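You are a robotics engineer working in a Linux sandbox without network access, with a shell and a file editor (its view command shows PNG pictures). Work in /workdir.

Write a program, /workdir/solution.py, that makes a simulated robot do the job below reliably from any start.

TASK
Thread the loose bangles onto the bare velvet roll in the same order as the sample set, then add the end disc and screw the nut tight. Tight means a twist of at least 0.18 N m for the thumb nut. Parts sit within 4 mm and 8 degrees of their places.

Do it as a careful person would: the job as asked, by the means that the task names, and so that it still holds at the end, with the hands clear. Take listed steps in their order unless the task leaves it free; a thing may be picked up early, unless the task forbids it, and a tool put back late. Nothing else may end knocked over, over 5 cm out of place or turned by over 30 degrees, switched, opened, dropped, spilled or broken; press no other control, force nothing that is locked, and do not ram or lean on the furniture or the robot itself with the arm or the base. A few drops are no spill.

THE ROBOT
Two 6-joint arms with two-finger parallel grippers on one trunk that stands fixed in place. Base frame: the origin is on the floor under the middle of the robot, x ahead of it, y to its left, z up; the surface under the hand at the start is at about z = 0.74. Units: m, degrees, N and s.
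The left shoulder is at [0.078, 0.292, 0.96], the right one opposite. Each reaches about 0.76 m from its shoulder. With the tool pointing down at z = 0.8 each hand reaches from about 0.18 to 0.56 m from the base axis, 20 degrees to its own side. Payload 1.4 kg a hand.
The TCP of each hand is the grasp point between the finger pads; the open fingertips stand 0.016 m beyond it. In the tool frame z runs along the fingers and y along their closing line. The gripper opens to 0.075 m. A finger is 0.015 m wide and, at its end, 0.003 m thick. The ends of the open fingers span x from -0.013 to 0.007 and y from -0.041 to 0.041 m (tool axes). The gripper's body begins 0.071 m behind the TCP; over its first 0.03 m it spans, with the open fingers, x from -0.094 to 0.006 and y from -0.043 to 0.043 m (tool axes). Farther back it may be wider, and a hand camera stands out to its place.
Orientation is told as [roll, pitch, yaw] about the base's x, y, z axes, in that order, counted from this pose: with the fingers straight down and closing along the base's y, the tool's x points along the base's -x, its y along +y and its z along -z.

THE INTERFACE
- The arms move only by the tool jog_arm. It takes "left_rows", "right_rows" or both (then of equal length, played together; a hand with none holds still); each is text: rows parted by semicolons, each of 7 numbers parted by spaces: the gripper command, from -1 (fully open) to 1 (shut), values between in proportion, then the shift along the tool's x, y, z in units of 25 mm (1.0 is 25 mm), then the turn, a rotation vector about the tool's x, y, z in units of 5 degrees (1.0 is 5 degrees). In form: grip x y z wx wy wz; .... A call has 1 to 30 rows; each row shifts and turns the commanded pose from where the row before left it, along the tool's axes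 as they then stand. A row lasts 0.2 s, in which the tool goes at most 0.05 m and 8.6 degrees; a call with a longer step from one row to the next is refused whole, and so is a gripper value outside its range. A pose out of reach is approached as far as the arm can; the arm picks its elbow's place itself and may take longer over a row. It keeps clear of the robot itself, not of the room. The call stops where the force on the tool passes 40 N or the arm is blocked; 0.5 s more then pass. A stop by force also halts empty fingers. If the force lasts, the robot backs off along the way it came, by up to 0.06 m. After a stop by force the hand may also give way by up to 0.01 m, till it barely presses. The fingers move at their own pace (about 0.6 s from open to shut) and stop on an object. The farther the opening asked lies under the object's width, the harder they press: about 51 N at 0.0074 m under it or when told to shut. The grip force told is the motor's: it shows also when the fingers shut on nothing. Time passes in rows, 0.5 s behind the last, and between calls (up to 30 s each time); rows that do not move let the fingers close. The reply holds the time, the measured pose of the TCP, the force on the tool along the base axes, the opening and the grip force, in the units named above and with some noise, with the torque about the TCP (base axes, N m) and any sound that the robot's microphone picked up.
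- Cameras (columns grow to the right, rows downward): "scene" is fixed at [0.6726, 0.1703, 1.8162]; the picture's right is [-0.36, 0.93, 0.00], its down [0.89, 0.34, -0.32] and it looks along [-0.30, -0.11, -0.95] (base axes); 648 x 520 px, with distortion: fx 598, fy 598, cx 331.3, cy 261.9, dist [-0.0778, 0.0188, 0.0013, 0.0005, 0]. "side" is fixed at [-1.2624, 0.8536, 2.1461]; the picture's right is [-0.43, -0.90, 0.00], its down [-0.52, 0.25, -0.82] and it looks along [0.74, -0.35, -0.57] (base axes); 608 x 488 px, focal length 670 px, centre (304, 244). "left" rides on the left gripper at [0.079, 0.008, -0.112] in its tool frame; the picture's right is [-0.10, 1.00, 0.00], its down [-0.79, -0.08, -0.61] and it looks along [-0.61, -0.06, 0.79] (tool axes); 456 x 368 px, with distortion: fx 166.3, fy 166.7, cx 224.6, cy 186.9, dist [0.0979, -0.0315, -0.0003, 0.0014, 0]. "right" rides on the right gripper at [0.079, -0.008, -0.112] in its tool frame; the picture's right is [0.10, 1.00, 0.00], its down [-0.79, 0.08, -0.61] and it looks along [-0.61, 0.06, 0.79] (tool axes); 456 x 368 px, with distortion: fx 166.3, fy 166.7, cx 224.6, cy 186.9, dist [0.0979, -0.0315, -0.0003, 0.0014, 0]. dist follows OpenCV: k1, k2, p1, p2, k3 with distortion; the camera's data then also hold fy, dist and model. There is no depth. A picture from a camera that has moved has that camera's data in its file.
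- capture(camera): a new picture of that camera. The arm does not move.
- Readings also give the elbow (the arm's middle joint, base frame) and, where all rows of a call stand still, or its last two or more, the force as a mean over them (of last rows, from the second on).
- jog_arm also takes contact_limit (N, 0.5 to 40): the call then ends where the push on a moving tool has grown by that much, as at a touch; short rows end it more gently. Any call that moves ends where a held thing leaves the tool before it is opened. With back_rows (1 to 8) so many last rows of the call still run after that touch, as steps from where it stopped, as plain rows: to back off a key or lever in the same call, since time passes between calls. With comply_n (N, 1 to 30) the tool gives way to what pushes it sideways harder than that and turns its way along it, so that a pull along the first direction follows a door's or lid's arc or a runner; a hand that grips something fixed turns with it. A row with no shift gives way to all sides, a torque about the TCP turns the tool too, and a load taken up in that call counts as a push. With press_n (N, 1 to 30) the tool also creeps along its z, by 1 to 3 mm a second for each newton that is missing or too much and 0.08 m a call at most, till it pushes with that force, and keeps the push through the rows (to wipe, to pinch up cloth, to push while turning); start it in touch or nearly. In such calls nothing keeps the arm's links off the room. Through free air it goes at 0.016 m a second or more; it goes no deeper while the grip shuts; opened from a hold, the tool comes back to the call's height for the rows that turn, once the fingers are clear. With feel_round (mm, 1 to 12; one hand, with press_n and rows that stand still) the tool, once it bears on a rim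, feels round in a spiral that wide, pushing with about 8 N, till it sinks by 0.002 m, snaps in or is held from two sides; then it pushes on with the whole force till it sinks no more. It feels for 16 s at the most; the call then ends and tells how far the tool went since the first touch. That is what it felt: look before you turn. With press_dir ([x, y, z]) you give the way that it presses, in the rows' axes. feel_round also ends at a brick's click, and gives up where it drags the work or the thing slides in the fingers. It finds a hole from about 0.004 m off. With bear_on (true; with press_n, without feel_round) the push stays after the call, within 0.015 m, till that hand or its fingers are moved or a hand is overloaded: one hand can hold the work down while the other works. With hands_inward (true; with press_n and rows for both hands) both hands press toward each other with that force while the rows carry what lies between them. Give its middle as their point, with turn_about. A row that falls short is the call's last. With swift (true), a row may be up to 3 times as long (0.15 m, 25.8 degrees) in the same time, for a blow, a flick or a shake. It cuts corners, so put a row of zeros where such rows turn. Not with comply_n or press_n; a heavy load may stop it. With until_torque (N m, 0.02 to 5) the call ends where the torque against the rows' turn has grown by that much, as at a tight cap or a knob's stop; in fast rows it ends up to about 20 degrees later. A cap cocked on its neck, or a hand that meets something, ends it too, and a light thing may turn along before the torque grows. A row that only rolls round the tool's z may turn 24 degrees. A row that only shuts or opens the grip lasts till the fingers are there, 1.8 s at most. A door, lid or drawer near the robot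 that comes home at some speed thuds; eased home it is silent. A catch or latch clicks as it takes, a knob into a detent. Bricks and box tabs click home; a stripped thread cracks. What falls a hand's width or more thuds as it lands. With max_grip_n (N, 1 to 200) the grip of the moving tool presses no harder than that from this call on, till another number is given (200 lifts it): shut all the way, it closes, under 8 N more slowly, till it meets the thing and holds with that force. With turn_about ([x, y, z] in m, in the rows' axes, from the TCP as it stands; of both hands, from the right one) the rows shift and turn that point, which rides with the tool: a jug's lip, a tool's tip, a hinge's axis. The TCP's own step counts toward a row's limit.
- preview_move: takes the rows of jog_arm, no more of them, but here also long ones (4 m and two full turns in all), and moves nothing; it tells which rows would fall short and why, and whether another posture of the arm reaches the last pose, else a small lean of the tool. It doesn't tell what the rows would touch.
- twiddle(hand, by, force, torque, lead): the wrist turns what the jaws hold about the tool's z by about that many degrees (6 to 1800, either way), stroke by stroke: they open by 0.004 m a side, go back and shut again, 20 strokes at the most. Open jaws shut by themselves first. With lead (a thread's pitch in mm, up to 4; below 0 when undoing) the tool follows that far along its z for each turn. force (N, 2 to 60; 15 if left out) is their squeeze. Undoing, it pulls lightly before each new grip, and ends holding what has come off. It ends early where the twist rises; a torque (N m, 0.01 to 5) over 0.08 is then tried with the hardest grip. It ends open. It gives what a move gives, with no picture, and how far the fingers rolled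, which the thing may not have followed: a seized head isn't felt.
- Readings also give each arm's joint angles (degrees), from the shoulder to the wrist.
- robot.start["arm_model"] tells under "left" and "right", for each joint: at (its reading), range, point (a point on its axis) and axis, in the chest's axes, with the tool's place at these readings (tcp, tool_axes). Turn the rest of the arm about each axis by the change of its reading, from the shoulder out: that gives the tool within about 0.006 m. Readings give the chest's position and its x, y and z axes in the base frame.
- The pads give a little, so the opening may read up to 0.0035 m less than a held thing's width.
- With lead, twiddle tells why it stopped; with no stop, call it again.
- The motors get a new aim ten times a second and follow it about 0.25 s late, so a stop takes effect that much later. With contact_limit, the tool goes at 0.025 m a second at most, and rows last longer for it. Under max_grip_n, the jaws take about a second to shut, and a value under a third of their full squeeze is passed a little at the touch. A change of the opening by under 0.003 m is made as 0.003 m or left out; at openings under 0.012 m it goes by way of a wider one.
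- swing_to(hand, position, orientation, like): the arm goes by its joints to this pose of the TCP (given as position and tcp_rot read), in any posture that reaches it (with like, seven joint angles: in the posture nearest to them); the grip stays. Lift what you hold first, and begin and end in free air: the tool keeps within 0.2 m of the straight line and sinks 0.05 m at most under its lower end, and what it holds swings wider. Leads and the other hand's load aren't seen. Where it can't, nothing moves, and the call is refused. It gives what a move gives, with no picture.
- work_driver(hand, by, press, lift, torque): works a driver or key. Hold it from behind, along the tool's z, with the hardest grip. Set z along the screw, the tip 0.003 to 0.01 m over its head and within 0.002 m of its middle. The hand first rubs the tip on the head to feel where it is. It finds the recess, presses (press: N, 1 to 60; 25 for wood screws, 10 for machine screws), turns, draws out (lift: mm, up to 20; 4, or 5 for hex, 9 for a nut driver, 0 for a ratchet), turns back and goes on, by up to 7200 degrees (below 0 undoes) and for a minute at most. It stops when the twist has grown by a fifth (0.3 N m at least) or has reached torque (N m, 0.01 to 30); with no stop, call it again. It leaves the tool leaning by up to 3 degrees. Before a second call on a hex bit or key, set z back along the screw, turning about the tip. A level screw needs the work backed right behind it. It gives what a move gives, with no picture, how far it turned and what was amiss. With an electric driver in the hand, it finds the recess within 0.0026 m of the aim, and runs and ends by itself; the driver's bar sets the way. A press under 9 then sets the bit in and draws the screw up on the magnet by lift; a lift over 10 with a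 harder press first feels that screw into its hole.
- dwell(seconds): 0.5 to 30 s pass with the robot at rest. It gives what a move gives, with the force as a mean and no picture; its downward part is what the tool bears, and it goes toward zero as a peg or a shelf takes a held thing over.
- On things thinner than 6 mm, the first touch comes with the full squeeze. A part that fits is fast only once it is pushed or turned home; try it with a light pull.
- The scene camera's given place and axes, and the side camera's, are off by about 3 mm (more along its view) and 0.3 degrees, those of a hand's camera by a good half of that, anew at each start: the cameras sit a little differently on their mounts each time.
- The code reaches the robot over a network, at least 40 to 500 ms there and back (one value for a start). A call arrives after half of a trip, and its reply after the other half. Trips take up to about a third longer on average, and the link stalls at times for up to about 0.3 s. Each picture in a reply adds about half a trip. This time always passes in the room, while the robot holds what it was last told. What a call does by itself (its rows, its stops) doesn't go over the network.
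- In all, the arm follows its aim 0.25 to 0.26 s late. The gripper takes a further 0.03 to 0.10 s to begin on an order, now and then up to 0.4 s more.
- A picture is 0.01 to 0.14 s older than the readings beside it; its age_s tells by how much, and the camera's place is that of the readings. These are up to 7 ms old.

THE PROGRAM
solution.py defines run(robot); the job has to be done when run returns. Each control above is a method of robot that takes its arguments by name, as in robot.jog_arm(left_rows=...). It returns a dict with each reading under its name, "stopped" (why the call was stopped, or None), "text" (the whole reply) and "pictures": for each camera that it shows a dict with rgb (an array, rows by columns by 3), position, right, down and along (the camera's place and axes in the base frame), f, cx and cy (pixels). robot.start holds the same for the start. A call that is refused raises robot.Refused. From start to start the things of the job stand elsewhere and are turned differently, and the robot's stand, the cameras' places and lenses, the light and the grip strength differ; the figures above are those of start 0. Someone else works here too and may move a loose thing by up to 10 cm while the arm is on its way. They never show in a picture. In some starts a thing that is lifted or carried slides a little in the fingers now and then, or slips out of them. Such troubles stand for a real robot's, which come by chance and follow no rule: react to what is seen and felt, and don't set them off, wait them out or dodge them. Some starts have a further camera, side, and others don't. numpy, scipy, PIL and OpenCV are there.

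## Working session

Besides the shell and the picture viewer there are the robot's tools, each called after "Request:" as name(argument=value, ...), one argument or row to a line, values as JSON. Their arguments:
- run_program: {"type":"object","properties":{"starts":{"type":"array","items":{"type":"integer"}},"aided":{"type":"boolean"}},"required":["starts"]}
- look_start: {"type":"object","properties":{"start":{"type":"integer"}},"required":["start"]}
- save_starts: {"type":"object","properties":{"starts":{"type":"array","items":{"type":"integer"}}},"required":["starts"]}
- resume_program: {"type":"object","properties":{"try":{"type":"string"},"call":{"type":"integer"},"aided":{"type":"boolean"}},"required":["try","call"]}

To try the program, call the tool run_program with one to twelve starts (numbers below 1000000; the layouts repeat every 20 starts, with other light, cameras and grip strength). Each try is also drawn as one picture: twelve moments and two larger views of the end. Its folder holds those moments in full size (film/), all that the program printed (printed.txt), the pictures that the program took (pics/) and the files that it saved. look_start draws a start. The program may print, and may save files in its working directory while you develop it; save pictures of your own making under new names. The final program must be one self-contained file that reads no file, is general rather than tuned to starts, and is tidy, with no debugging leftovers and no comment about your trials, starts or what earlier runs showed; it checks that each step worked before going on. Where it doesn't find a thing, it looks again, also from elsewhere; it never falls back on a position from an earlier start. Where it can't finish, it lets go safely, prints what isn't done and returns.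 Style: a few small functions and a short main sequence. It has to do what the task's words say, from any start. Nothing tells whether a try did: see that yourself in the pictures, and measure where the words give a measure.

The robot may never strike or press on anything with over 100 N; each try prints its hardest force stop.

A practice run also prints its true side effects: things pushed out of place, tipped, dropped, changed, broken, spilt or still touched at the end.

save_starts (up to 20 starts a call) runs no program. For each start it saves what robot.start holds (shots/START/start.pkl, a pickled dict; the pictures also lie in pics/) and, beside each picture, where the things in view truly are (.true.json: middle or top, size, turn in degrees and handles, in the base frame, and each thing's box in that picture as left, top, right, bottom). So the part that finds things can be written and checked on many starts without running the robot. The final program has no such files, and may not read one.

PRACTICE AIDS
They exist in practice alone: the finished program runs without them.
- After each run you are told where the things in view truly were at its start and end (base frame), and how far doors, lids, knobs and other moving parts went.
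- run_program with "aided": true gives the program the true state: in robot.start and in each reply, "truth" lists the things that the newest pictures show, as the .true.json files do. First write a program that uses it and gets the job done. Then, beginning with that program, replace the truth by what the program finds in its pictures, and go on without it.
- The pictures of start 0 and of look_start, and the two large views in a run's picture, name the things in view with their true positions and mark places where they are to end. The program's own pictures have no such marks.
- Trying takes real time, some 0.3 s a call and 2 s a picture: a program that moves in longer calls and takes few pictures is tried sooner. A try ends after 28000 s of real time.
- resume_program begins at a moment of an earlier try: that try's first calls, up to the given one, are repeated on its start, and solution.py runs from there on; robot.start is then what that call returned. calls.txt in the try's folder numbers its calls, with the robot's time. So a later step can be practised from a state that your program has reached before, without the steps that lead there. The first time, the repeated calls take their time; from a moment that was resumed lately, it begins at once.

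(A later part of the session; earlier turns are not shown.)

View /workdir/view/a.png

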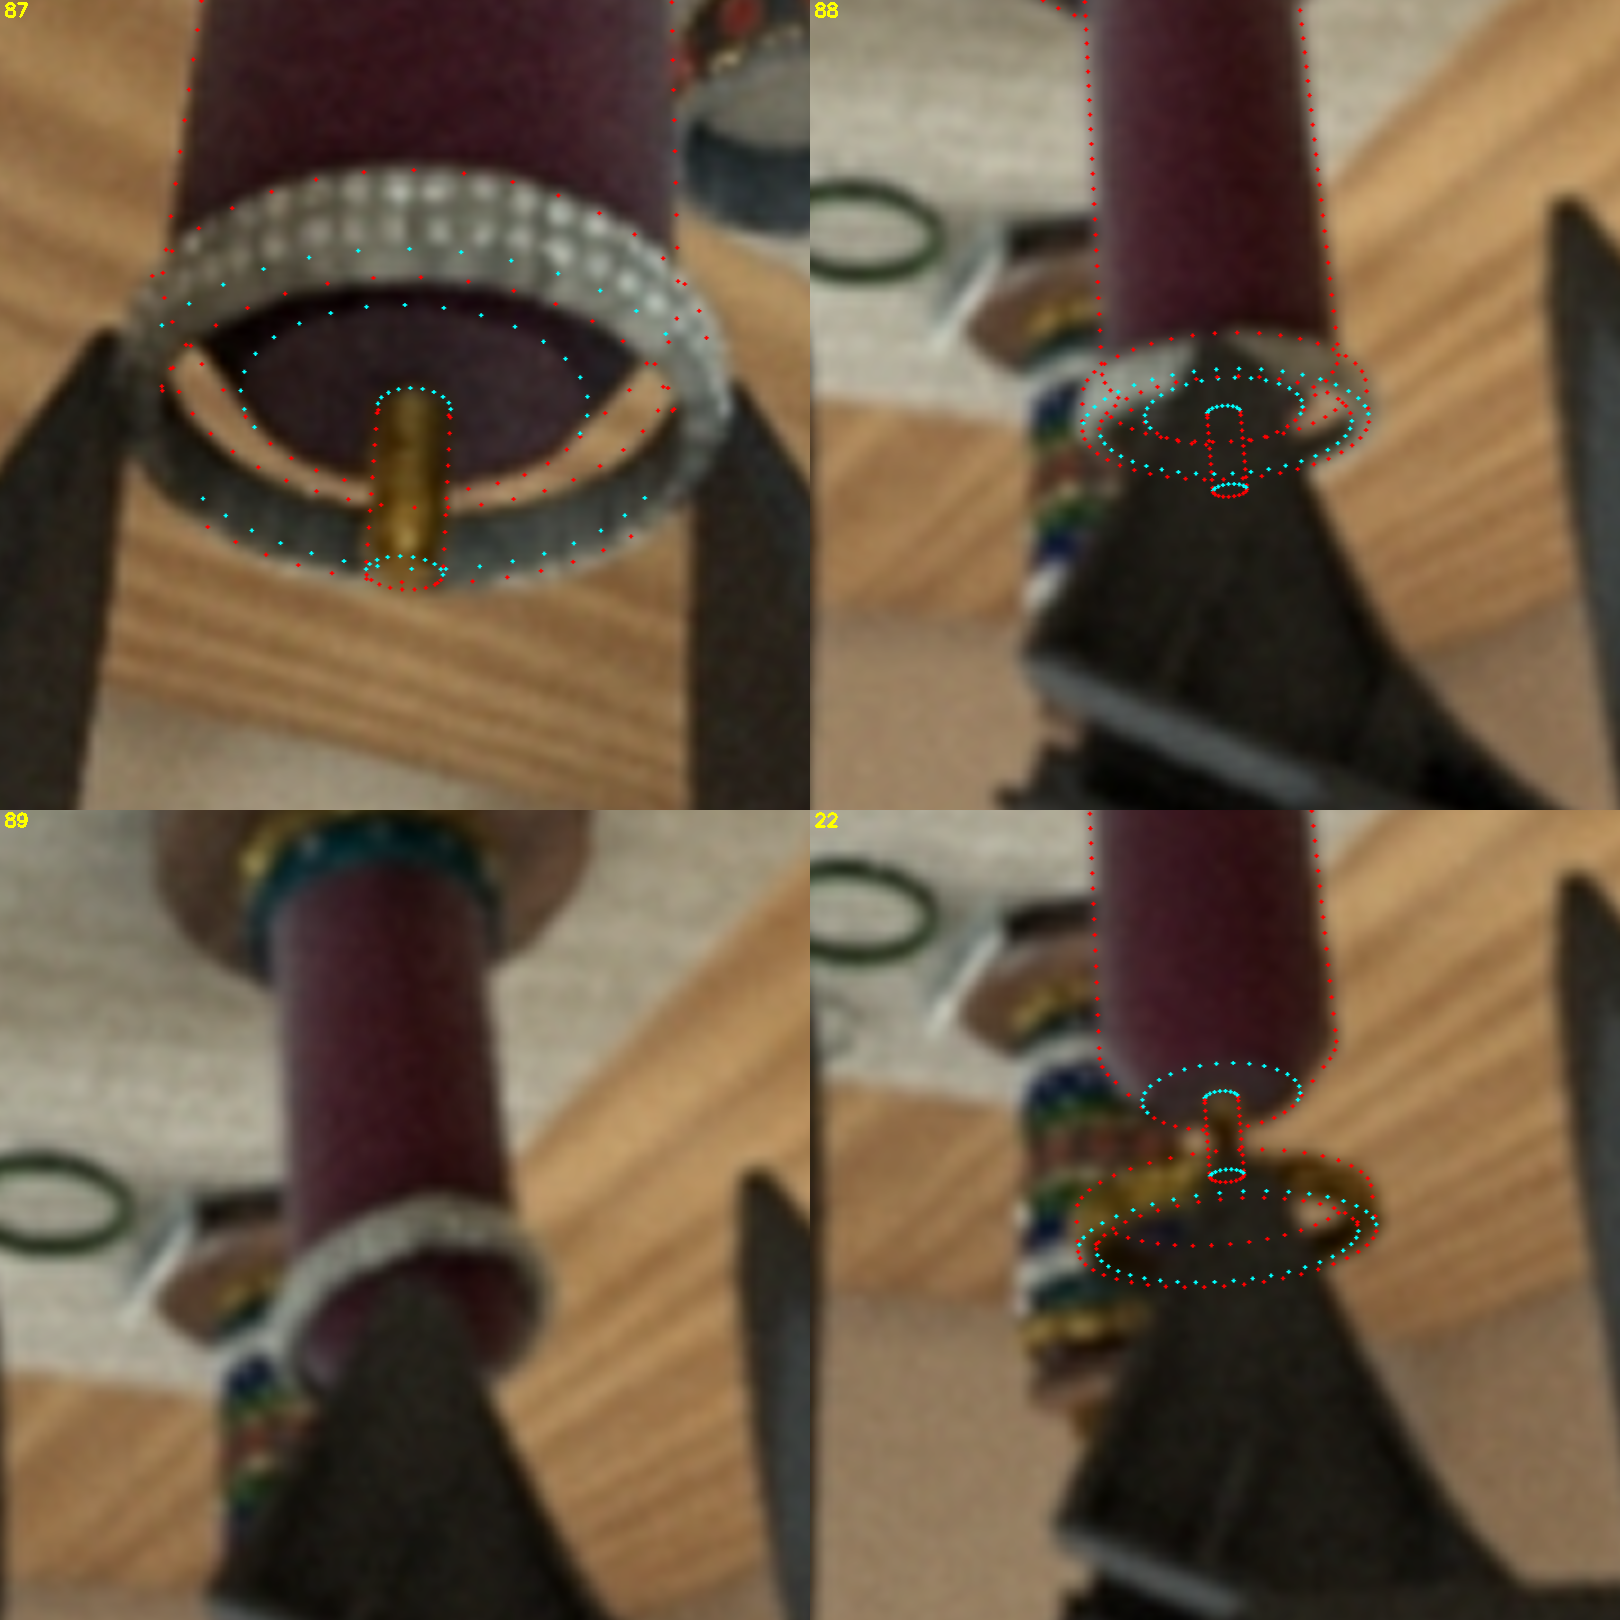

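```bash
cd /workdir; wc -l src/*.py dev/*.py; cat src/0*.py src/10_geometry.py src/20_shapes.py 2>/dev/null
```

```text
    89 src/10_geometry.py
   106 src/20_shapes.py
   243 src/30_vision.py
   105 src/40_world.py
   225 src/50_arm.py
   338 src/60_job.py
    28 dev/a1.py
    14 dev/a2.py
    16 dev/a3.py
    21 dev/a4.py
    17 dev/a5.py
    11 dev/a6.py
    25 dev/a7.py
    20 dev/b1.py
    20 dev/b1b.py
    12 dev/b2.py
    12 dev/b3.py
    11 dev/c1.py
    29 dev/c2.py
     9 dev/c3.py
    47 dev/cal.py
    53 dev/cal2.py
    20 dev/crop.py
    37 dev/dbg.py
    36 dev/det.py
    51 dev/fit.py
    37 dev/kin.py
    39 dev/lib0.py
    97 dev/lib1.py
   147 dev/lib2.py
     6 dev/mont.py
    35 dev/off.py
    44 dev/oracle.py
    29 dev/rec.py
    12 dev/sh.py
     7 dev/sheet.py
     6 dev/summ.py
    22 dev/t1.py
    10 dev/t2.py
     6 dev/t3.py
    16 dev/t4.py
    13 dev/t5.py
    21 dev/t6.py
     8 dev/tk.py
    10 dev/v1.py
    31 dev/vis.py
    57 dev/x_collect.py
    42 dev/x_fr.py
    32 dev/x_squeeze.py
    14 dev/x_survey.py
    10 dev/x_thread.py
    17 dev/x_tol.py
  2363 total
import copy
import functools
from collections import Counter, namedtuple

import cv2
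import numpy as np
from scipy import ndimage
from scipy.spatial.transform import Rotation

X, Y, UP = np.eye(3)


# ---------------------------------------------------------------- geometry

def unit(v):
    return v / (np.linalg.norm(v, axis=-1, keepdims=True) + 1e-12)


def turn(axis, degrees=1.0):
    """Rotation matrices about an axis; any number of angles or axes at once."""
    vector = np.asarray(axis) * np.radians(degrees)[..., None]
    return Rotation.from_rotvec(vector.reshape(-1, 3)).as_matrix().reshape(*vector.shape, 3)


def apply(R, v):
    return (R @ np.asarray(v)[..., None])[..., 0]


def tool_axes(yaw, lean, roll=0.0):
    """Tool orientation: fingers down, leaning forward by `lean`, facing `yaw`."""
    return turn(UP, yaw) @ turn(-Y, lean) @ turn(X, roll) @ np.diag([-1.0, 1.0, -1.0])


def heading(v):
    return np.degrees(np.arctan2(v[..., 1], v[..., 0]))


def apart(a, b):
    """Level distance between places."""
    return np.linalg.norm((a - b)[..., :2], axis=-1)


def angle(a, b):
    return np.degrees(np.arccos(np.clip(a @ b, -1, 1)))


class Chain:
    """Closed-form kinematics of one arm, with its lengths and limits taken from the arm model."""

    def __init__(self, model, chest):
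        real = np.any(model["axis"], axis=1)
        point, axis = np.array(model["point"])[real] + chest, unit(np.array(model["axis"])[real])
        tcp, R = np.array(model["tcp"]) + chest, Rotation.from_matrix(np.transpose(model["tool_axes"])).as_matrix()
        wrist = point[5] + axis[5] * ((point[4] - point[5]) @ axis[5])
        self.wrist = R.T @ (wrist - tcp)
        self.shoulder = np.array([*point[0, :2], point[1, 2]])
        self.out, self.upper, self.fore, self.neck = np.linalg.norm(
            [point[1] - self.shoulder, point[2] - point[1], point[3] - point[2], wrist - point[3]], axis=1)
        sense = np.sign([axis[0, 2], 1, 1, 1, axis[4] @ np.cross(axis[1], UP), axis[5] @ R[:, 2]])
        room = (np.array(model["range"])[real].T - np.array(model["at"])[real]) * sense
        self.low, self.high = np.sort(room, axis=0) + self.angles(tcp, R)
        self.low[2] = max(self.low[2], 15.0)  # keep the elbow from stretching fully

    def pose(self, q):
        swing, lift, bend, nod, side, roll = np.moveaxis(q, -1, 0)
        lean = -lift - bend - nod
        reach = (self.out * X + self.upper * apply(turn(Y, lift), X) + self.fore * apply(turn(Y, lift + bend), X)
                 - self.neck * apply(turn(-Y, lean), UP))
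        R = tool_axes(swing, lean, side) @ turn(UP, roll)
        return self.shoulder + apply(turn(UP, swing), reach) - apply(R, self.wrist), R

    def angles(self, p, R):
        """Joint angles for a pose of the tool; NaN where it is out of reach."""
        wrist = p + apply(R, self.wrist) - self.shoulder
        swing = heading(wrist)
        R = turn(UP, -swing) @ R
        side, lean = np.arcsin(R[..., 1, 2]), np.arctan2(R[..., 0, 2], -R[..., 2, 2])
        across = np.cos(lean)[..., None] * R[..., 0, :] + np.sin(lean)[..., None] * R[..., 2, :]
        r = np.hypot(wrist[..., 0], wrist[..., 1]) - self.out - self.neck * np.sin(lean)
        z = wrist[..., 2] + self.neck * np.cos(lean)
        with np.errstate(invalid="ignore"):
            bend = np.arccos((r * r + z * z - self.upper ** 2 - self.fore ** 2) / (2 * self.upper * self.fore))
        lift = -np.arctan2(z, r) - np.arctan2(self.fore * np.sin(bend), self.upper + self.fore * np.cos(bend))
        roll = np.arctan2(across[..., 1], -across[..., 0])
        return np.degrees(np.stack([np.radians(swing), lift, bend, -lift - bend - lean, side, roll], -1))

    def margin(self, q):
        """Degrees left to the nearest joint limit."""
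        return np.nan_to_num(np.minimum(q - self.low, self.high - q).min(-1), nan=-99.0)


# ---------------------------------------------------------------- shapes of the parts

BOARD = 0.751  # height of the board that the work stands on
BASE_TOP, ROLL_TOP, STUD_TOP = 0.016, 0.161, 0.180  # above the roll's foot
HEIGHT = dict(gold=0.010, pearl=0.010, green=0.010, blue=0.012, teal=0.012, ruby=0.024, disc=0.010, nut=0.020)
BANGLES = list(HEIGHT)[:6]


@functools.cache
def circle(count):
    return apply(turn(UP, (np.arange(count) + 0.5) * 360 / count), X)


def frame(axis):
    x = unit(np.cross(Y, axis))
    return np.column_stack([x, np.cross(axis, x), axis])


class Shape:
    """A turned solid, given by the corners (radius, height; mm) of its section, counter-clockwise."""

    def __init__(self, *corners):
        self.corner = np.array(corners) / 1000
        self.edge = np.roll(self.corner, -1, axis=0) - self.corner
        self.normal = unit(self.edge[:, ::-1] * [1, -1])
        self.section = np.zeros((2400, 600), np.uint8)  # 0.1 mm cells, from 30 mm below the origin
        cv2.fillPoly(self.section, [np.int32((self.corner + [0, 0.03]) * 1e4)], 1)
        self.section = cv2.erode(self.section, np.ones((7, 7)))
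        self.squeeze = np.eye(3)

    def squeezed(self, way, share):
        """This solid narrowed to a share of its width along a direction in the room."""
        shape = copy.copy(self)
        shape.squeeze = np.eye(3) + (share - 1) * np.outer(way, way)
        return shape

    def hides(self, points, eye):
        """Which points have this solid between them and the eye, all in the solid's frame."""
        way, (wide, high) = unit(eye - points), self.corner.max(0)
        level = np.hypot(way[:, 0], way[:, 1]) + 1e-6
        nearest = -(points * way)[:, :2].sum(1) / level ** 2
        enter = np.maximum(nearest - wide / level, 0.001)
        leave = np.minimum(nearest + wide / level, (high - points[:, 2]) / np.maximum(way[:, 2], 1e-6))
        ray = points[:, None] + np.linspace(enter, np.maximum(enter, leave), 40, axis=1)[..., None] * way[:, None]
        r, z = np.int32(np.hypot(ray[..., 0], ray[..., 1]) * 1e4), np.int32((ray[..., 2] + 0.03) * 1e4)
        return self.section[z.clip(0, 2399), r.clip(0, 599)].any(1)

    def facing(self, around, eye):
        """For each face and direction round the axis: does it face the eye?"""
        return self.normal[:, :1] * (around @ eye) + self.normal[:, 1:] * eye[2] > (self.normal * self.corner).sum(1)[:, None]

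    def outline(self, eye):
        """Points, tangents (with the solid on their left) and weights of the edges seen from the eye."""
        parts = []
        for i, ((r, z), (dr, dz), (nr, nz)) in enumerate(zip(self.corner, self.edge, self.normal)):
            if r > 0:
                around = circle(int(16 + 900 * r))
                before, after = 1 * self.facing(around, eye)[[i - 1, i]]
                crease = 0.4 * (self.normal[i - 1] @ self.normal[i] < 0.7)
                parts.append((around * r + z * UP, np.cross(UP, around) * (2 * after - 1)[:, None],
                              np.array([0, 1, crease])[before + after]))
            graze = (nr * r + nz * (z - eye[2])) / (nr * np.hypot(*eye[:2]) + 1e-12)
            if r + dr > 0 and abs(graze) < 1:
                count = int(1 + abs(dz) / (0.0015 + 0.1 * r))
                t = ((np.arange(count) + 0.5) / count)[:, None]
                for side in (1, -1):
                    way = turn(UP, heading(eye) + side * np.degrees(np.arccos(graze))) @ X
                    parts.append((way * (r + dr * t) + UP * (z + dz * t), side * (way * dr + UP * dz) + 0 * t, np.ones(count)))
        points, tangents, weights = (np.concatenate(part) for part in zip(*parts))
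        seen = (weights > 0) & ~self.hides(points, eye)
        return points[seen], unit(tangents[seen]), weights[seen]

    def surface(self, eye):
        """Points on the faces seen from the eye."""
        around, middle = circle(32), self.corner + self.edge / 2
        points = middle[:, :1, None] * around + middle[:, 1:, None] * UP
        sight = unit(eye - points)
        square = self.normal[:, :1] * (sight * around).sum(-1) + self.normal[:, 1:] * sight[..., 2]
        points = points[(square * np.linalg.norm(self.edge, axis=1)[:, None] > 0.002) & (middle[:, :1] > 0)]
        return points[~self.hides(points, eye)]


def tube(inner, outer, height):
    return Shape((inner, -height / 2), (outer, -height / 2), (outer, height / 2), (inner, height / 2))


NUT = [(14, -10), (14, 3), (11.5, 4), (11, 7), (7, 9.5), (0, 10)]
SHAPES = dict(gold=tube(26.9, 30.6, 8.5), pearl=tube(26.9, 30.5, 8), green=tube(26.8, 30.1, 8.6), blue=tube(27, 30.5, 10.5),
              teal=tube(27, 30.5, 10.5), ruby=tube(26.5, 29.8, 22), disc=tube(4.5, 28.7, 9.5), nut=Shape((0, -10), *NUT))


@functools.cache
def stand(*parts):
    """A roll on its base with these parts on it."""
    top = 16 + 1000 * sum(HEIGHT[kind] for kind in parts if kind in BANGLES)
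    corners = [(0, 0), (55, 0), (54.7, 16)] + [(30.4, 16), (30.4, top)] * bool(parts) + [(25.8, top)]
    corners += [(25.8, 150)] * (top < 149) + [(17, 161)] + [(28.7, 161.5), (28.7, 171)] * ("disc" in parts)
    if "nut" in parts:
        return Shape(*corners, *((r, z + 181.5) for r, z in NUT))
    return Shape(*corners, (3.6, corners[-1][1]), (3.6, 179), (0, 179))


FINGER_SHAPE = Shape((0, -2), (9, -2), (24, 60), (0, 60))  # wraps a finger, from its tip up
FULL = ("gold",) * 13 + ("disc", "nut")  # any finished set has this outline
```

```bash
cd /workdir; cat src/30_vision.py src/40_world.py
```

```text
# ---------------------------------------------------------------- seeing

def camera_pose(picture):
    axes = np.column_stack([picture["right"], picture["down"], picture["along"]])
    return np.array(picture["position"], float), Rotation.from_matrix(axes).as_matrix()


class View:
    """A hand camera's picture together with where the camera and the tool really were."""

    def __init__(self, picture, arm):
        eye, axes = camera_pose(picture)
        R = axes @ arm.mount[1].T
        self.q = arm.chain.angles(eye - R @ arm.mount[0], R)
        (self.eye, self.axes), self.tool, self.gap = arm.camera(self.q), arm.true(self.q), picture["gap"]
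        self.rgb = picture["rgb"].astype(np.float32) + 12
        self.focal = np.array([picture["f"], picture.get("fy", picture["f"])])
        self.middle, self.lens = np.array([picture["cx"], picture["cy"]]), picture.get("dist", np.zeros(5))
        self.world, self.screens = arm.world, arm.world.screens()  # (shape, centre, axis) of solids that may stand in the way

    def pixel(self, points):
        local = (points - self.eye) @ self.axes
        x, y = np.moveaxis(local[..., :2] / np.maximum(local[..., 2:], 1e-3), -1, 0)
        k1, k2, p1, p2, k3 = self.lens
        r2 = np.minimum(x * x + y * y, 3.2)
        grow = 1 + r2 * (k1 + r2 * (k2 + r2 * k3))
        bent = [x * grow + 2 * p1 * x * y + p2 * (r2 + 2 * x * x), y * grow + p1 * (r2 + 2 * y * y) + 2 * p2 * x * y]
        return np.stack(bent, -1) * self.focal + self.middle

    def read(self, pixels):
        grid = pixels.reshape(-1, pixels.shape[-2], 2).astype(np.float32)
        values = cv2.remap(self.rgb, grid, None, cv2.INTER_CUBIC, borderMode=cv2.BORDER_REPLICATE)
        return np.maximum(values, 8).reshape(*pixels.shape[:-1], 3)

    def colours(self, points):
        """Logarithms of red, green and blue at points in the room."""
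        return np.log(self.read(self.pixel(points)))

    def framed(self, points):
        """Which points lie inside the picture and not behind the gripper."""
        pixels = self.pixel(points)
        inside = ((pixels > 2) & (pixels < np.array(self.rgb.shape[1::-1]) - 3)).all(-1)
        eye, ray = (self.eye - self.tool[0]) @ self.tool[1], (points - self.eye) @ self.tool[1]
        with np.errstate(all="ignore"):
            _, y, z = np.moveaxis(eye + ray * (0.007 - eye[0]) / ray[..., :1], -1, 0)
        beside = abs(y) - self.gap / 2
        finger = (z < 0.022) & (beside > -0.002 - 0.3 * (0.016 - z).clip(0)) & (beside < 0.006 + 0.5 * (0.016 - z))
        return inside & ~((ray[..., 0] < 0) & (finger | (z < -0.04)))

    def shows(self, points):
        seen = self.framed(points)
        for shape, centre, axis in self.screens:
            seen &= ~shape.hides((points - centre) @ frame(axis), (self.eye - centre) @ frame(axis))
        return seen


def edges(view, shape, centre, axis):
    """A shape's edges that the picture can show, counted from its centre, and their share of all its edges."""
    R = shape.squeeze @ frame(axis)
    points, tangents, weights = shape.outline(np.linalg.solve(R, view.eye - centre))
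    seen = view.shows(centre + points @ R.T)
    return points[seen] @ R.T, tangents[seen] @ R.T, weights[seen], weights[seen].sum() / weights.sum()


def tints(view, shape, centre, axis):
    """Colours found on a shape's faces, darkest first."""
    R = shape.squeeze @ frame(axis)
    points = centre + shape.surface(np.linalg.solve(R, view.eye - centre)) @ R.T
    seen = view.shows(points)
    colours = view.colours(points[seen] if seen.any() else centre[None])
    return colours[np.argsort(colours.sum(1))]


def edge_strength(view, points, tangents, weights, reach, own):
    """Contrast across edges, for every half pixel up to `reach` beside them.

    Given the thing's `own` colour, its contours count only where they lead from the background to that colour.
    """
    pixels = view.pixel(points)
    along = unit(view.pixel(points + 1e-4 * tangents) - pixels)
    across, offsets = along[:, ::-1] * [1, -1], np.arange(-reach - 0.5, reach + 0.6, 0.5)
    line = pixels[:, None] + offsets[:, None] * across[:, None]
    profile = sum(view.read(line + shift * along[:, None]) for shift in (-1, 0, 1)) / 3
    level = profile.mean(1, keepdims=True) / 2 + profile.mean((1, 2), keepdims=True) / 2
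    change = (profile[:, 2:] - profile[:, :-2]) / level
    strength = np.linalg.norm(change, axis=-1)
    if own is not None:
        strength *= ((change * (np.exp(own) - profile[:, :2].mean(1, keepdims=True))).sum(-1) > 0) | (weights < 1)[:, None]
    return pixels, across, offsets[1:-1], strength


def fit(view, shape, centre, axis=UP, slack=0.02, sway=10.0, rise=None, widths=(2, 1.5, 1, 0.7), plain=True):
    """Slide a shape onto its edges in the picture; returns centre, axis and how well they show (0 to 1).

    `slack` and `rise` (m) and `sway` (degrees) tell how far off the first guess may be; `plain` things have one colour.
    """
    trust = np.diag(np.array([slack, slack, rise or slack, np.radians(sway), np.radians(sway)]) ** -2.0)
    start, R0, moved = centre, frame(axis), np.zeros(5)
    for width in widths:
        local, tangents, weights, share = edges(view, shape, centre, axis)
        if share < 0.2:
            return centre, axis, 0.0
        R, own = np.eye(3), np.median(tints(view, shape, centre, axis), axis=0) if plain else None
        for _ in range(3):
            points = centre + local @ R.T
            pixels, across, offsets, strength = edge_strength(view, points, tangents @ R.T, weights, np.ceil(3 * width), own)
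            vote = (strength + 0.01) ** 3 * np.exp(-(offsets / width) ** 2 / 2)
            off = vote @ offsets / vote.sum(1)
            weight = weights * np.minimum(4 * strength[:, abs(offsets) <= width].max(1), 1) / (1 + (off / width) ** 2)
            ways = [X, Y, UP, np.cross(R0[:, 0], points - centre), np.cross(R0[:, 1], points - centre)]
            J = np.column_stack([((view.pixel(points + 1e-4 * way) - pixels) * across).sum(1) * 1e4 for way in ways])
            moved += np.linalg.solve(J.T * weight @ J + trust, J.T * weight @ off - trust @ moved)
            centre, tip = start + moved[:3], turn(R0[:, :2] @ np.degrees(moved[3:]))
            R, axis = turn(np.cross(axis, tip @ R0[:, 2]), 180 / np.pi) @ R, tip @ R0[:, 2]
    _, _, offsets, strength = edge_strength(view, centre + local @ R.T, tangents @ R.T, weights, 2.5, own)
    sharp = (strength[:, abs(offsets) < 0.6].max(1) - 0.02).clip(0) / (strength.max(1) + 0.02)
    return centre, axis, (sharp ** 2) @ weights / weights.sum() * min(1, 0.3 + share)


def round_things(view, height, on, off, cell=0.003):
    """Places on a level plane where a circle of radius `on` differs all round from the radii `off`."""
    grid = np.stack(np.meshgrid(np.arange(0.1, 0.78, cell), np.arange(-0.66, 0.66, cell), [height], indexing="ij"), -1)[:, :, 0]
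    top = cv2.GaussianBlur(view.colours(grid), (0, 0), 0.6)
    seen = view.framed(grid) & (unit(view.eye - grid)[..., 2] > 0.5)

    def shifted(by):
        return cv2.warpAffine(top, np.array([[1, 0, -by[1] / cell], [0, 1, -by[0] / cell]]), top.shape[1::-1])

    contrast = []
    for way in circle(16):
        here = shifted(way * on)
        steps = np.array([here - shifted(way * r) for r in off])
        contrast.append(steps.min(0).clip(0) + steps.max(0).clip(None, 0))
    contrast = np.array(contrast)
    score = np.sort((contrast * unit(contrast.mean(0))).sum(-1), axis=0)[3:9].mean(0)
    score *= ndimage.uniform_filter(seen * 1.0, int(2 * on / cell) + 3) > 0.85
    peaks = (score == ndimage.maximum_filter(score, 11)) & (score > 0.04)
    return grid[peaks][np.argsort(-score[peaks])]


Sight = namedtuple("Sight", "kind centre axis quality")
HUES = dict(blue=108, teal=173, green=228, gold=281)  # directions from grey, by (red, blue) against green
PATTERNS = dict(green=(0.028, (0.016, 0.041)), ruby=(0.028, (0.05,)), disc=(0.019, (0.041,)), nut=(0.006, (0.024,)))


def hue(colour):
    return colour[..., [0, 2]] - colour[..., 1:2] - [0.09, -0.16]


def is_velvet(colour):
    red, blue = np.moveaxis(hue(colour), -1, 0)
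    return (red > 0.05) & (blue > 0.16)


def named(view, kind, centre, axis):
    """What a thing with the outline of `kind` is, by its colour; None if it is none of the parts."""
    colours = tints(view, SHAPES[kind], centre, axis)
    dark, light = np.median(colours[:len(colours) // 2 + 1], axis=0), colours[len(colours) * 3 // 4]
    ground = np.median(view.colours(centre + circle(16) * (0.025 if kind == "nut" else 0.045)), axis=0)
    shade = hue(dark) - hue(ground) * min(0.7, np.exp((dark - ground).mean())) * (kind in BANGLES)  # blur mixes the ground in
    strength, nearest = max((shade @ (turn(UP, way) @ X)[:2], name) for name, way in HUES.items())
    if kind == "nut":
        return kind if strength > 0.25 and nearest == "gold" else None
    inside = np.median(view.colours(centre + circle(12) @ frame(axis).T * 0.01), axis=0)
    solid = np.linalg.norm(inside - light) < 0.5 * np.linalg.norm(inside - ground)
    brown = min(hue(light)[0], hue(dark)[0]) > 0.04 and -0.3 < hue(light)[1] < 0.12 and (light - ground).mean() < -0.1
    if solid and brown:
        return "disc"
    faint = max(0.15, 0.055 / np.linalg.norm(view.eye - centre)) + 0.1 * (nearest == "blue")
    if strength > faint and (dark - ground).mean() < -0.2:
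        return nearest
    return "ruby" if (dark - ground).mean() < -0.5 else "pearl" if (light - ground).mean() > -0.1 else None


def recognise(view, kind, centre, axis=UP):
    """Fit a part from about here; if its colour tells of another kind, fit that one."""
    for _ in range(2):
        centre, axis, quality = fit(view, SHAPES[kind], centre, axis, sway=1 if kind == "nut" else 12)
        likely = quality and abs(centre[2] - BOARD) < 0.05 and axis[2] > 0.8 and unit(view.eye - centre) @ axis > 0.35
        name = named(view, kind, centre, axis) if likely else None
        if name in (kind, None):
            break
        kind = name
    return Sight(kind, centre, axis, quality * (name == kind))


def recognise_tilted(view, kind, centre):
    """The best fit of a part that may lie flat or aslant."""
    axes = [UP] + list(unit(UP + 0.3 * circle(5))) * (kind != "nut")
    return max((recognise(view, kind, centre, axis) for axis in axes), key=lambda sight: sight.quality)


def loose_parts(view, patterns=tuple(PATTERNS), known=()):
    """All parts that show well in a picture."""
    sights = list(known)
    for kind in patterns:
        for guess in round_things(view, BOARD + HEIGHT[kind] / 2 - 0.002, *PATTERNS[kind])[:12]:
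            if view.shows(guess + circle(8) * 0.02).mean() > 0.6 and all(apart(guess, s.centre) > 0.04 or s.quality < 0.7 for s in sights):
                sights.append((recognise_tilted if kind == "ruby" else recognise)(view, kind, guess))
    found = []
    for sight in sorted(sights, key=lambda s: -s.quality):
        if sight.quality > 0.52 and all(apart(sight.centre, s.centre) > 0.035 for s in found):
            found.append(sight)
    return found


def recognise_stand(view, kind, foot, parts=(), sway=4):
    """Fit the roll (carrying `parts`) or the sample set from about here; only the roll shows velvet."""
    shape = stand(*(parts if kind == "roll" else FULL))
    foot, axis, quality = fit(view, shape, foot, sway=sway, widths=(3, 2, 1.5, 1, 0.7), plain=False)
    side = foot + np.linspace(0.07, 0.145, 16)[:, None] * axis + 0.026 * unit((view.eye - foot) * [1, 1, 0])
    seen = view.framed(side)
    likely = seen.sum() > 5 and (parts or (is_velvet(view.colours(side))[seen].mean() > 0.5) == (kind == "roll"))
    return Sight(kind, foot, axis, quality * bool(likely))


def stand_guesses(view):
    """Where a round base shows, or a nut or stud on top of a stand."""
    bases, tops = round_things(view, BOARD + 0.012, 0.046, (0.066,)), round_things(view, BOARD + 0.168, 0.02, (0.04,))
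    return np.vstack([bases[:4], tops[:3]]) * [1, 1, 0] + BOARD * UP


BANDS = dict(gold=(0.22, -0.76, -0.27), teal=(-0.7, 0.07, -0.5), pearl=(-0.03, -0.02, 0.18), blue=(-0.28, 0.72, -0.5),
             green=(-0.6, -0.59, -0.48), ruby=(0.28, -0.1, -0.2), velvet=(0.35, 0.25, -0.15), base=(0.15, -0.06, 0))  # hue, lightness


def read_stack(view, foot, axis):
    """The bangles on a roll, bottom first: the run of known heights that best explains its bands of colour."""
    ways = apply(turn(UP, heading(view.eye - foot) + np.linspace(-40, 40, 31)), X)
    colours = view.colours(foot + np.arange(0.0105, 0.159, 0.001)[:, None, None] * axis + 0.03 * ways).mean(1)
    wood = view.colours(foot + BASE_TOP * axis + 0.041 * ways).mean()
    rows = np.column_stack([hue(colours), 0.6 * (colours.mean(1) - wood)])
    cost = {kind: np.append(0, np.linalg.norm(rows - band, axis=1).clip(0, 0.7).cumsum()) for kind, band in BANDS.items()}
    best = {row: (cost["base"][row], ()) for row in range(14)}
    for row in range(len(rows)):
        for kind in BANGLES if row in best else ():
            for end in round(HEIGHT[kind] * 1000) + row + np.arange(-1, 3):
                if end <= len(rows):
                    option = best[row][0] + cost[kind][end] - cost[kind][row] + 0.5, best[row][1] + (kind,)
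                    best[end] = min(best.get(end, option), option)
    return min((value + cost["velvet"][-1] - cost["velvet"][row], kinds) for row, (value, kinds) in best.items())[1]


# ---------------------------------------------------------------- map and self-calibration

# How far an arm's readings may be off: six joint offsets, two sags, the mount, the camera's place and turn.
DOUBT = np.array([0.5, 1, 1, 3.5, 2, 3.5, 0.5, 0.4] + [0.01] * 3 + [0.002] * 3 + [0.2] * 3)
PLAY = np.array([0.06, 0.06, 0.06, 0.1, 0.1, 0.1])  # degrees of backlash


class Thing:
    """A part or a stand on the map; its place is kept in the world's filter."""

    def __init__(self, world, sight):
        self.world, self.slot = world, len(world.state) + np.arange(3)
        self.votes, self.checked = Counter({sight.kind: 0}), False
        world.state, world.cover = np.append(world.state, sight.centre), np.pad(world.cover, (0, 3))
        self.put(sight.centre)

    @property
    def kind(self):
        return self.votes.most_common(1)[0][0]

    @property
    def place(self):
        return self.world.state[self.slot]

    @property
    def axis(self):
        return unit(self.tilts) if angle(unit(self.tilts), UP) > 5 else UP

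    def put(self, place):
        """Forget where it was: it lies about here, on the board or the table."""
        loose = self.kind in HEIGHT
        cover = self.world.cover
        cover[self.slot] = cover[:, self.slot] = 0
        cover[self.slot, self.slot] = np.square([0.05, 0.05, 0.007 if loose else 0.0005])
        self.world.state[self.slot] = [*place[:2], BOARD + (HEIGHT[self.kind] / 2 - 0.002 if loose else 0)]
        self.tilts = 1e-6 * UP  # weighted sum of the axes seen

    def loosen(self, by):
        """Let the next pictures count for more than the earlier ones."""
        self.world.cover[self.slot, self.slot] += by ** 2
        self.tilts = unit(self.tilts) * 0.1


class World:
    """One Kalman filter for both arms' errors and the places of all things seen."""

    def __init__(self):
        self.state, self.cover = np.zeros(2 * len(DOUBT)), np.diag(np.tile(DOUBT, 2) ** 2)
        self.things, self.stands, self.vacated = [], {}, []
        self.stack, self.parts = (), ()  # the parts on the roll, and all that belong there

    def screens(self):
        return [(stand(*(self.stack if kind == "roll" else FULL)), thing.place, UP) for kind, thing in self.stands.items()]

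    def match(self, sights, reach):
        """Pair sights with the things on the map; what is not on it yet is added."""
        pairs = {}
        for sight in sights:
            def distance(thing):
                return apart(thing.place, sight.centre) * (1 if thing.kind == sight.kind else reach / 0.035)

            thing = min(self.things, key=distance, default=None)
            if thing is None or distance(thing) > reach:
                thing = Thing(self, sight)
                self.things.append(thing)
            pairs.setdefault(thing, sight)
        return pairs

    def take_in(self, arm, view, pairs):
        """Learn from what one picture shows; the nearer a thing, the more its kind and tilt count."""
        points = []
        for thing, sight in pairs.items():
            weight = (sight.quality * 0.3 / np.linalg.norm(sight.centre - view.eye)) ** 3
            thing.votes[sight.kind] += weight
            for height in [0.0, ROLL_TOP] if sight.kind == "roll" else [0.0]:
                points.append((thing, height, view.axes.T @ (sight.centre + height * sight.axis - view.eye)))
            if sight.kind == thing.kind:
                thing.tilts = thing.tilts + weight * sight.axis
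        if points:
            self.update(arm, view.q, points)

    def update(self, arm, q, sights):
        """Take in points seen from joint angles `q`: (thing, height above its place, point in the camera's frame)."""
        state = self.state
        self.cover[arm.slot[:6], arm.slot[:6]] += 0.02 ** 2  # the offsets change a little with the posture
        for _ in range(3):
            trials = state[arm.slot] + np.vstack([0 * DOUBT, np.diag(DOUBT * 1e-3)])
            eyes, axes = arm.camera(q, trials)
            H, miss = np.zeros((len(sights), 3, len(state))), np.zeros((len(sights), 3))
            noise = np.zeros((len(sights), 3, len(sights), 3))
            for i, (thing, height, point) in enumerate(sights):
                expected = apply(axes.transpose(0, 2, 1), state[thing.slot] + height * UP - eyes)
                H[i][:, arm.slot] = (expected[1:] - expected[0]).T / (DOUBT * 1e-3)
                H[i][:, thing.slot], miss[i] = axes[0].T, point - expected[0]
                far, depth = np.linalg.norm(point), dict(nut=0.04, pearl=0.025, ruby=0.02, sample=0.03).get(thing.kind, 0.01)
                own = (0.0003 ** 2 + (0.002 * far) ** 2) * np.eye(3) + depth ** 2 * (1 + (far / 0.25) ** 2) * np.outer(point, point)
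                noise[i, :, i] = own * max(1, miss[i] @ np.linalg.solve(own, miss[i]) / 9 if state is not self.state else 1)
            H, noise = H.reshape(-1, len(state)), noise.reshape(miss.size, -1)
            play = H[:, arm.slot[:6]] * PLAY
            gain = np.linalg.solve(H @ self.cover @ H.T + noise + play @ play.T, H @ self.cover).T
            state = self.state + gain @ (miss.ravel() + H @ (state - self.state))
        self.state, self.cover = state, self.cover - gain @ H @ self.cover
        self.cover = (self.cover + self.cover.T) / 2
```

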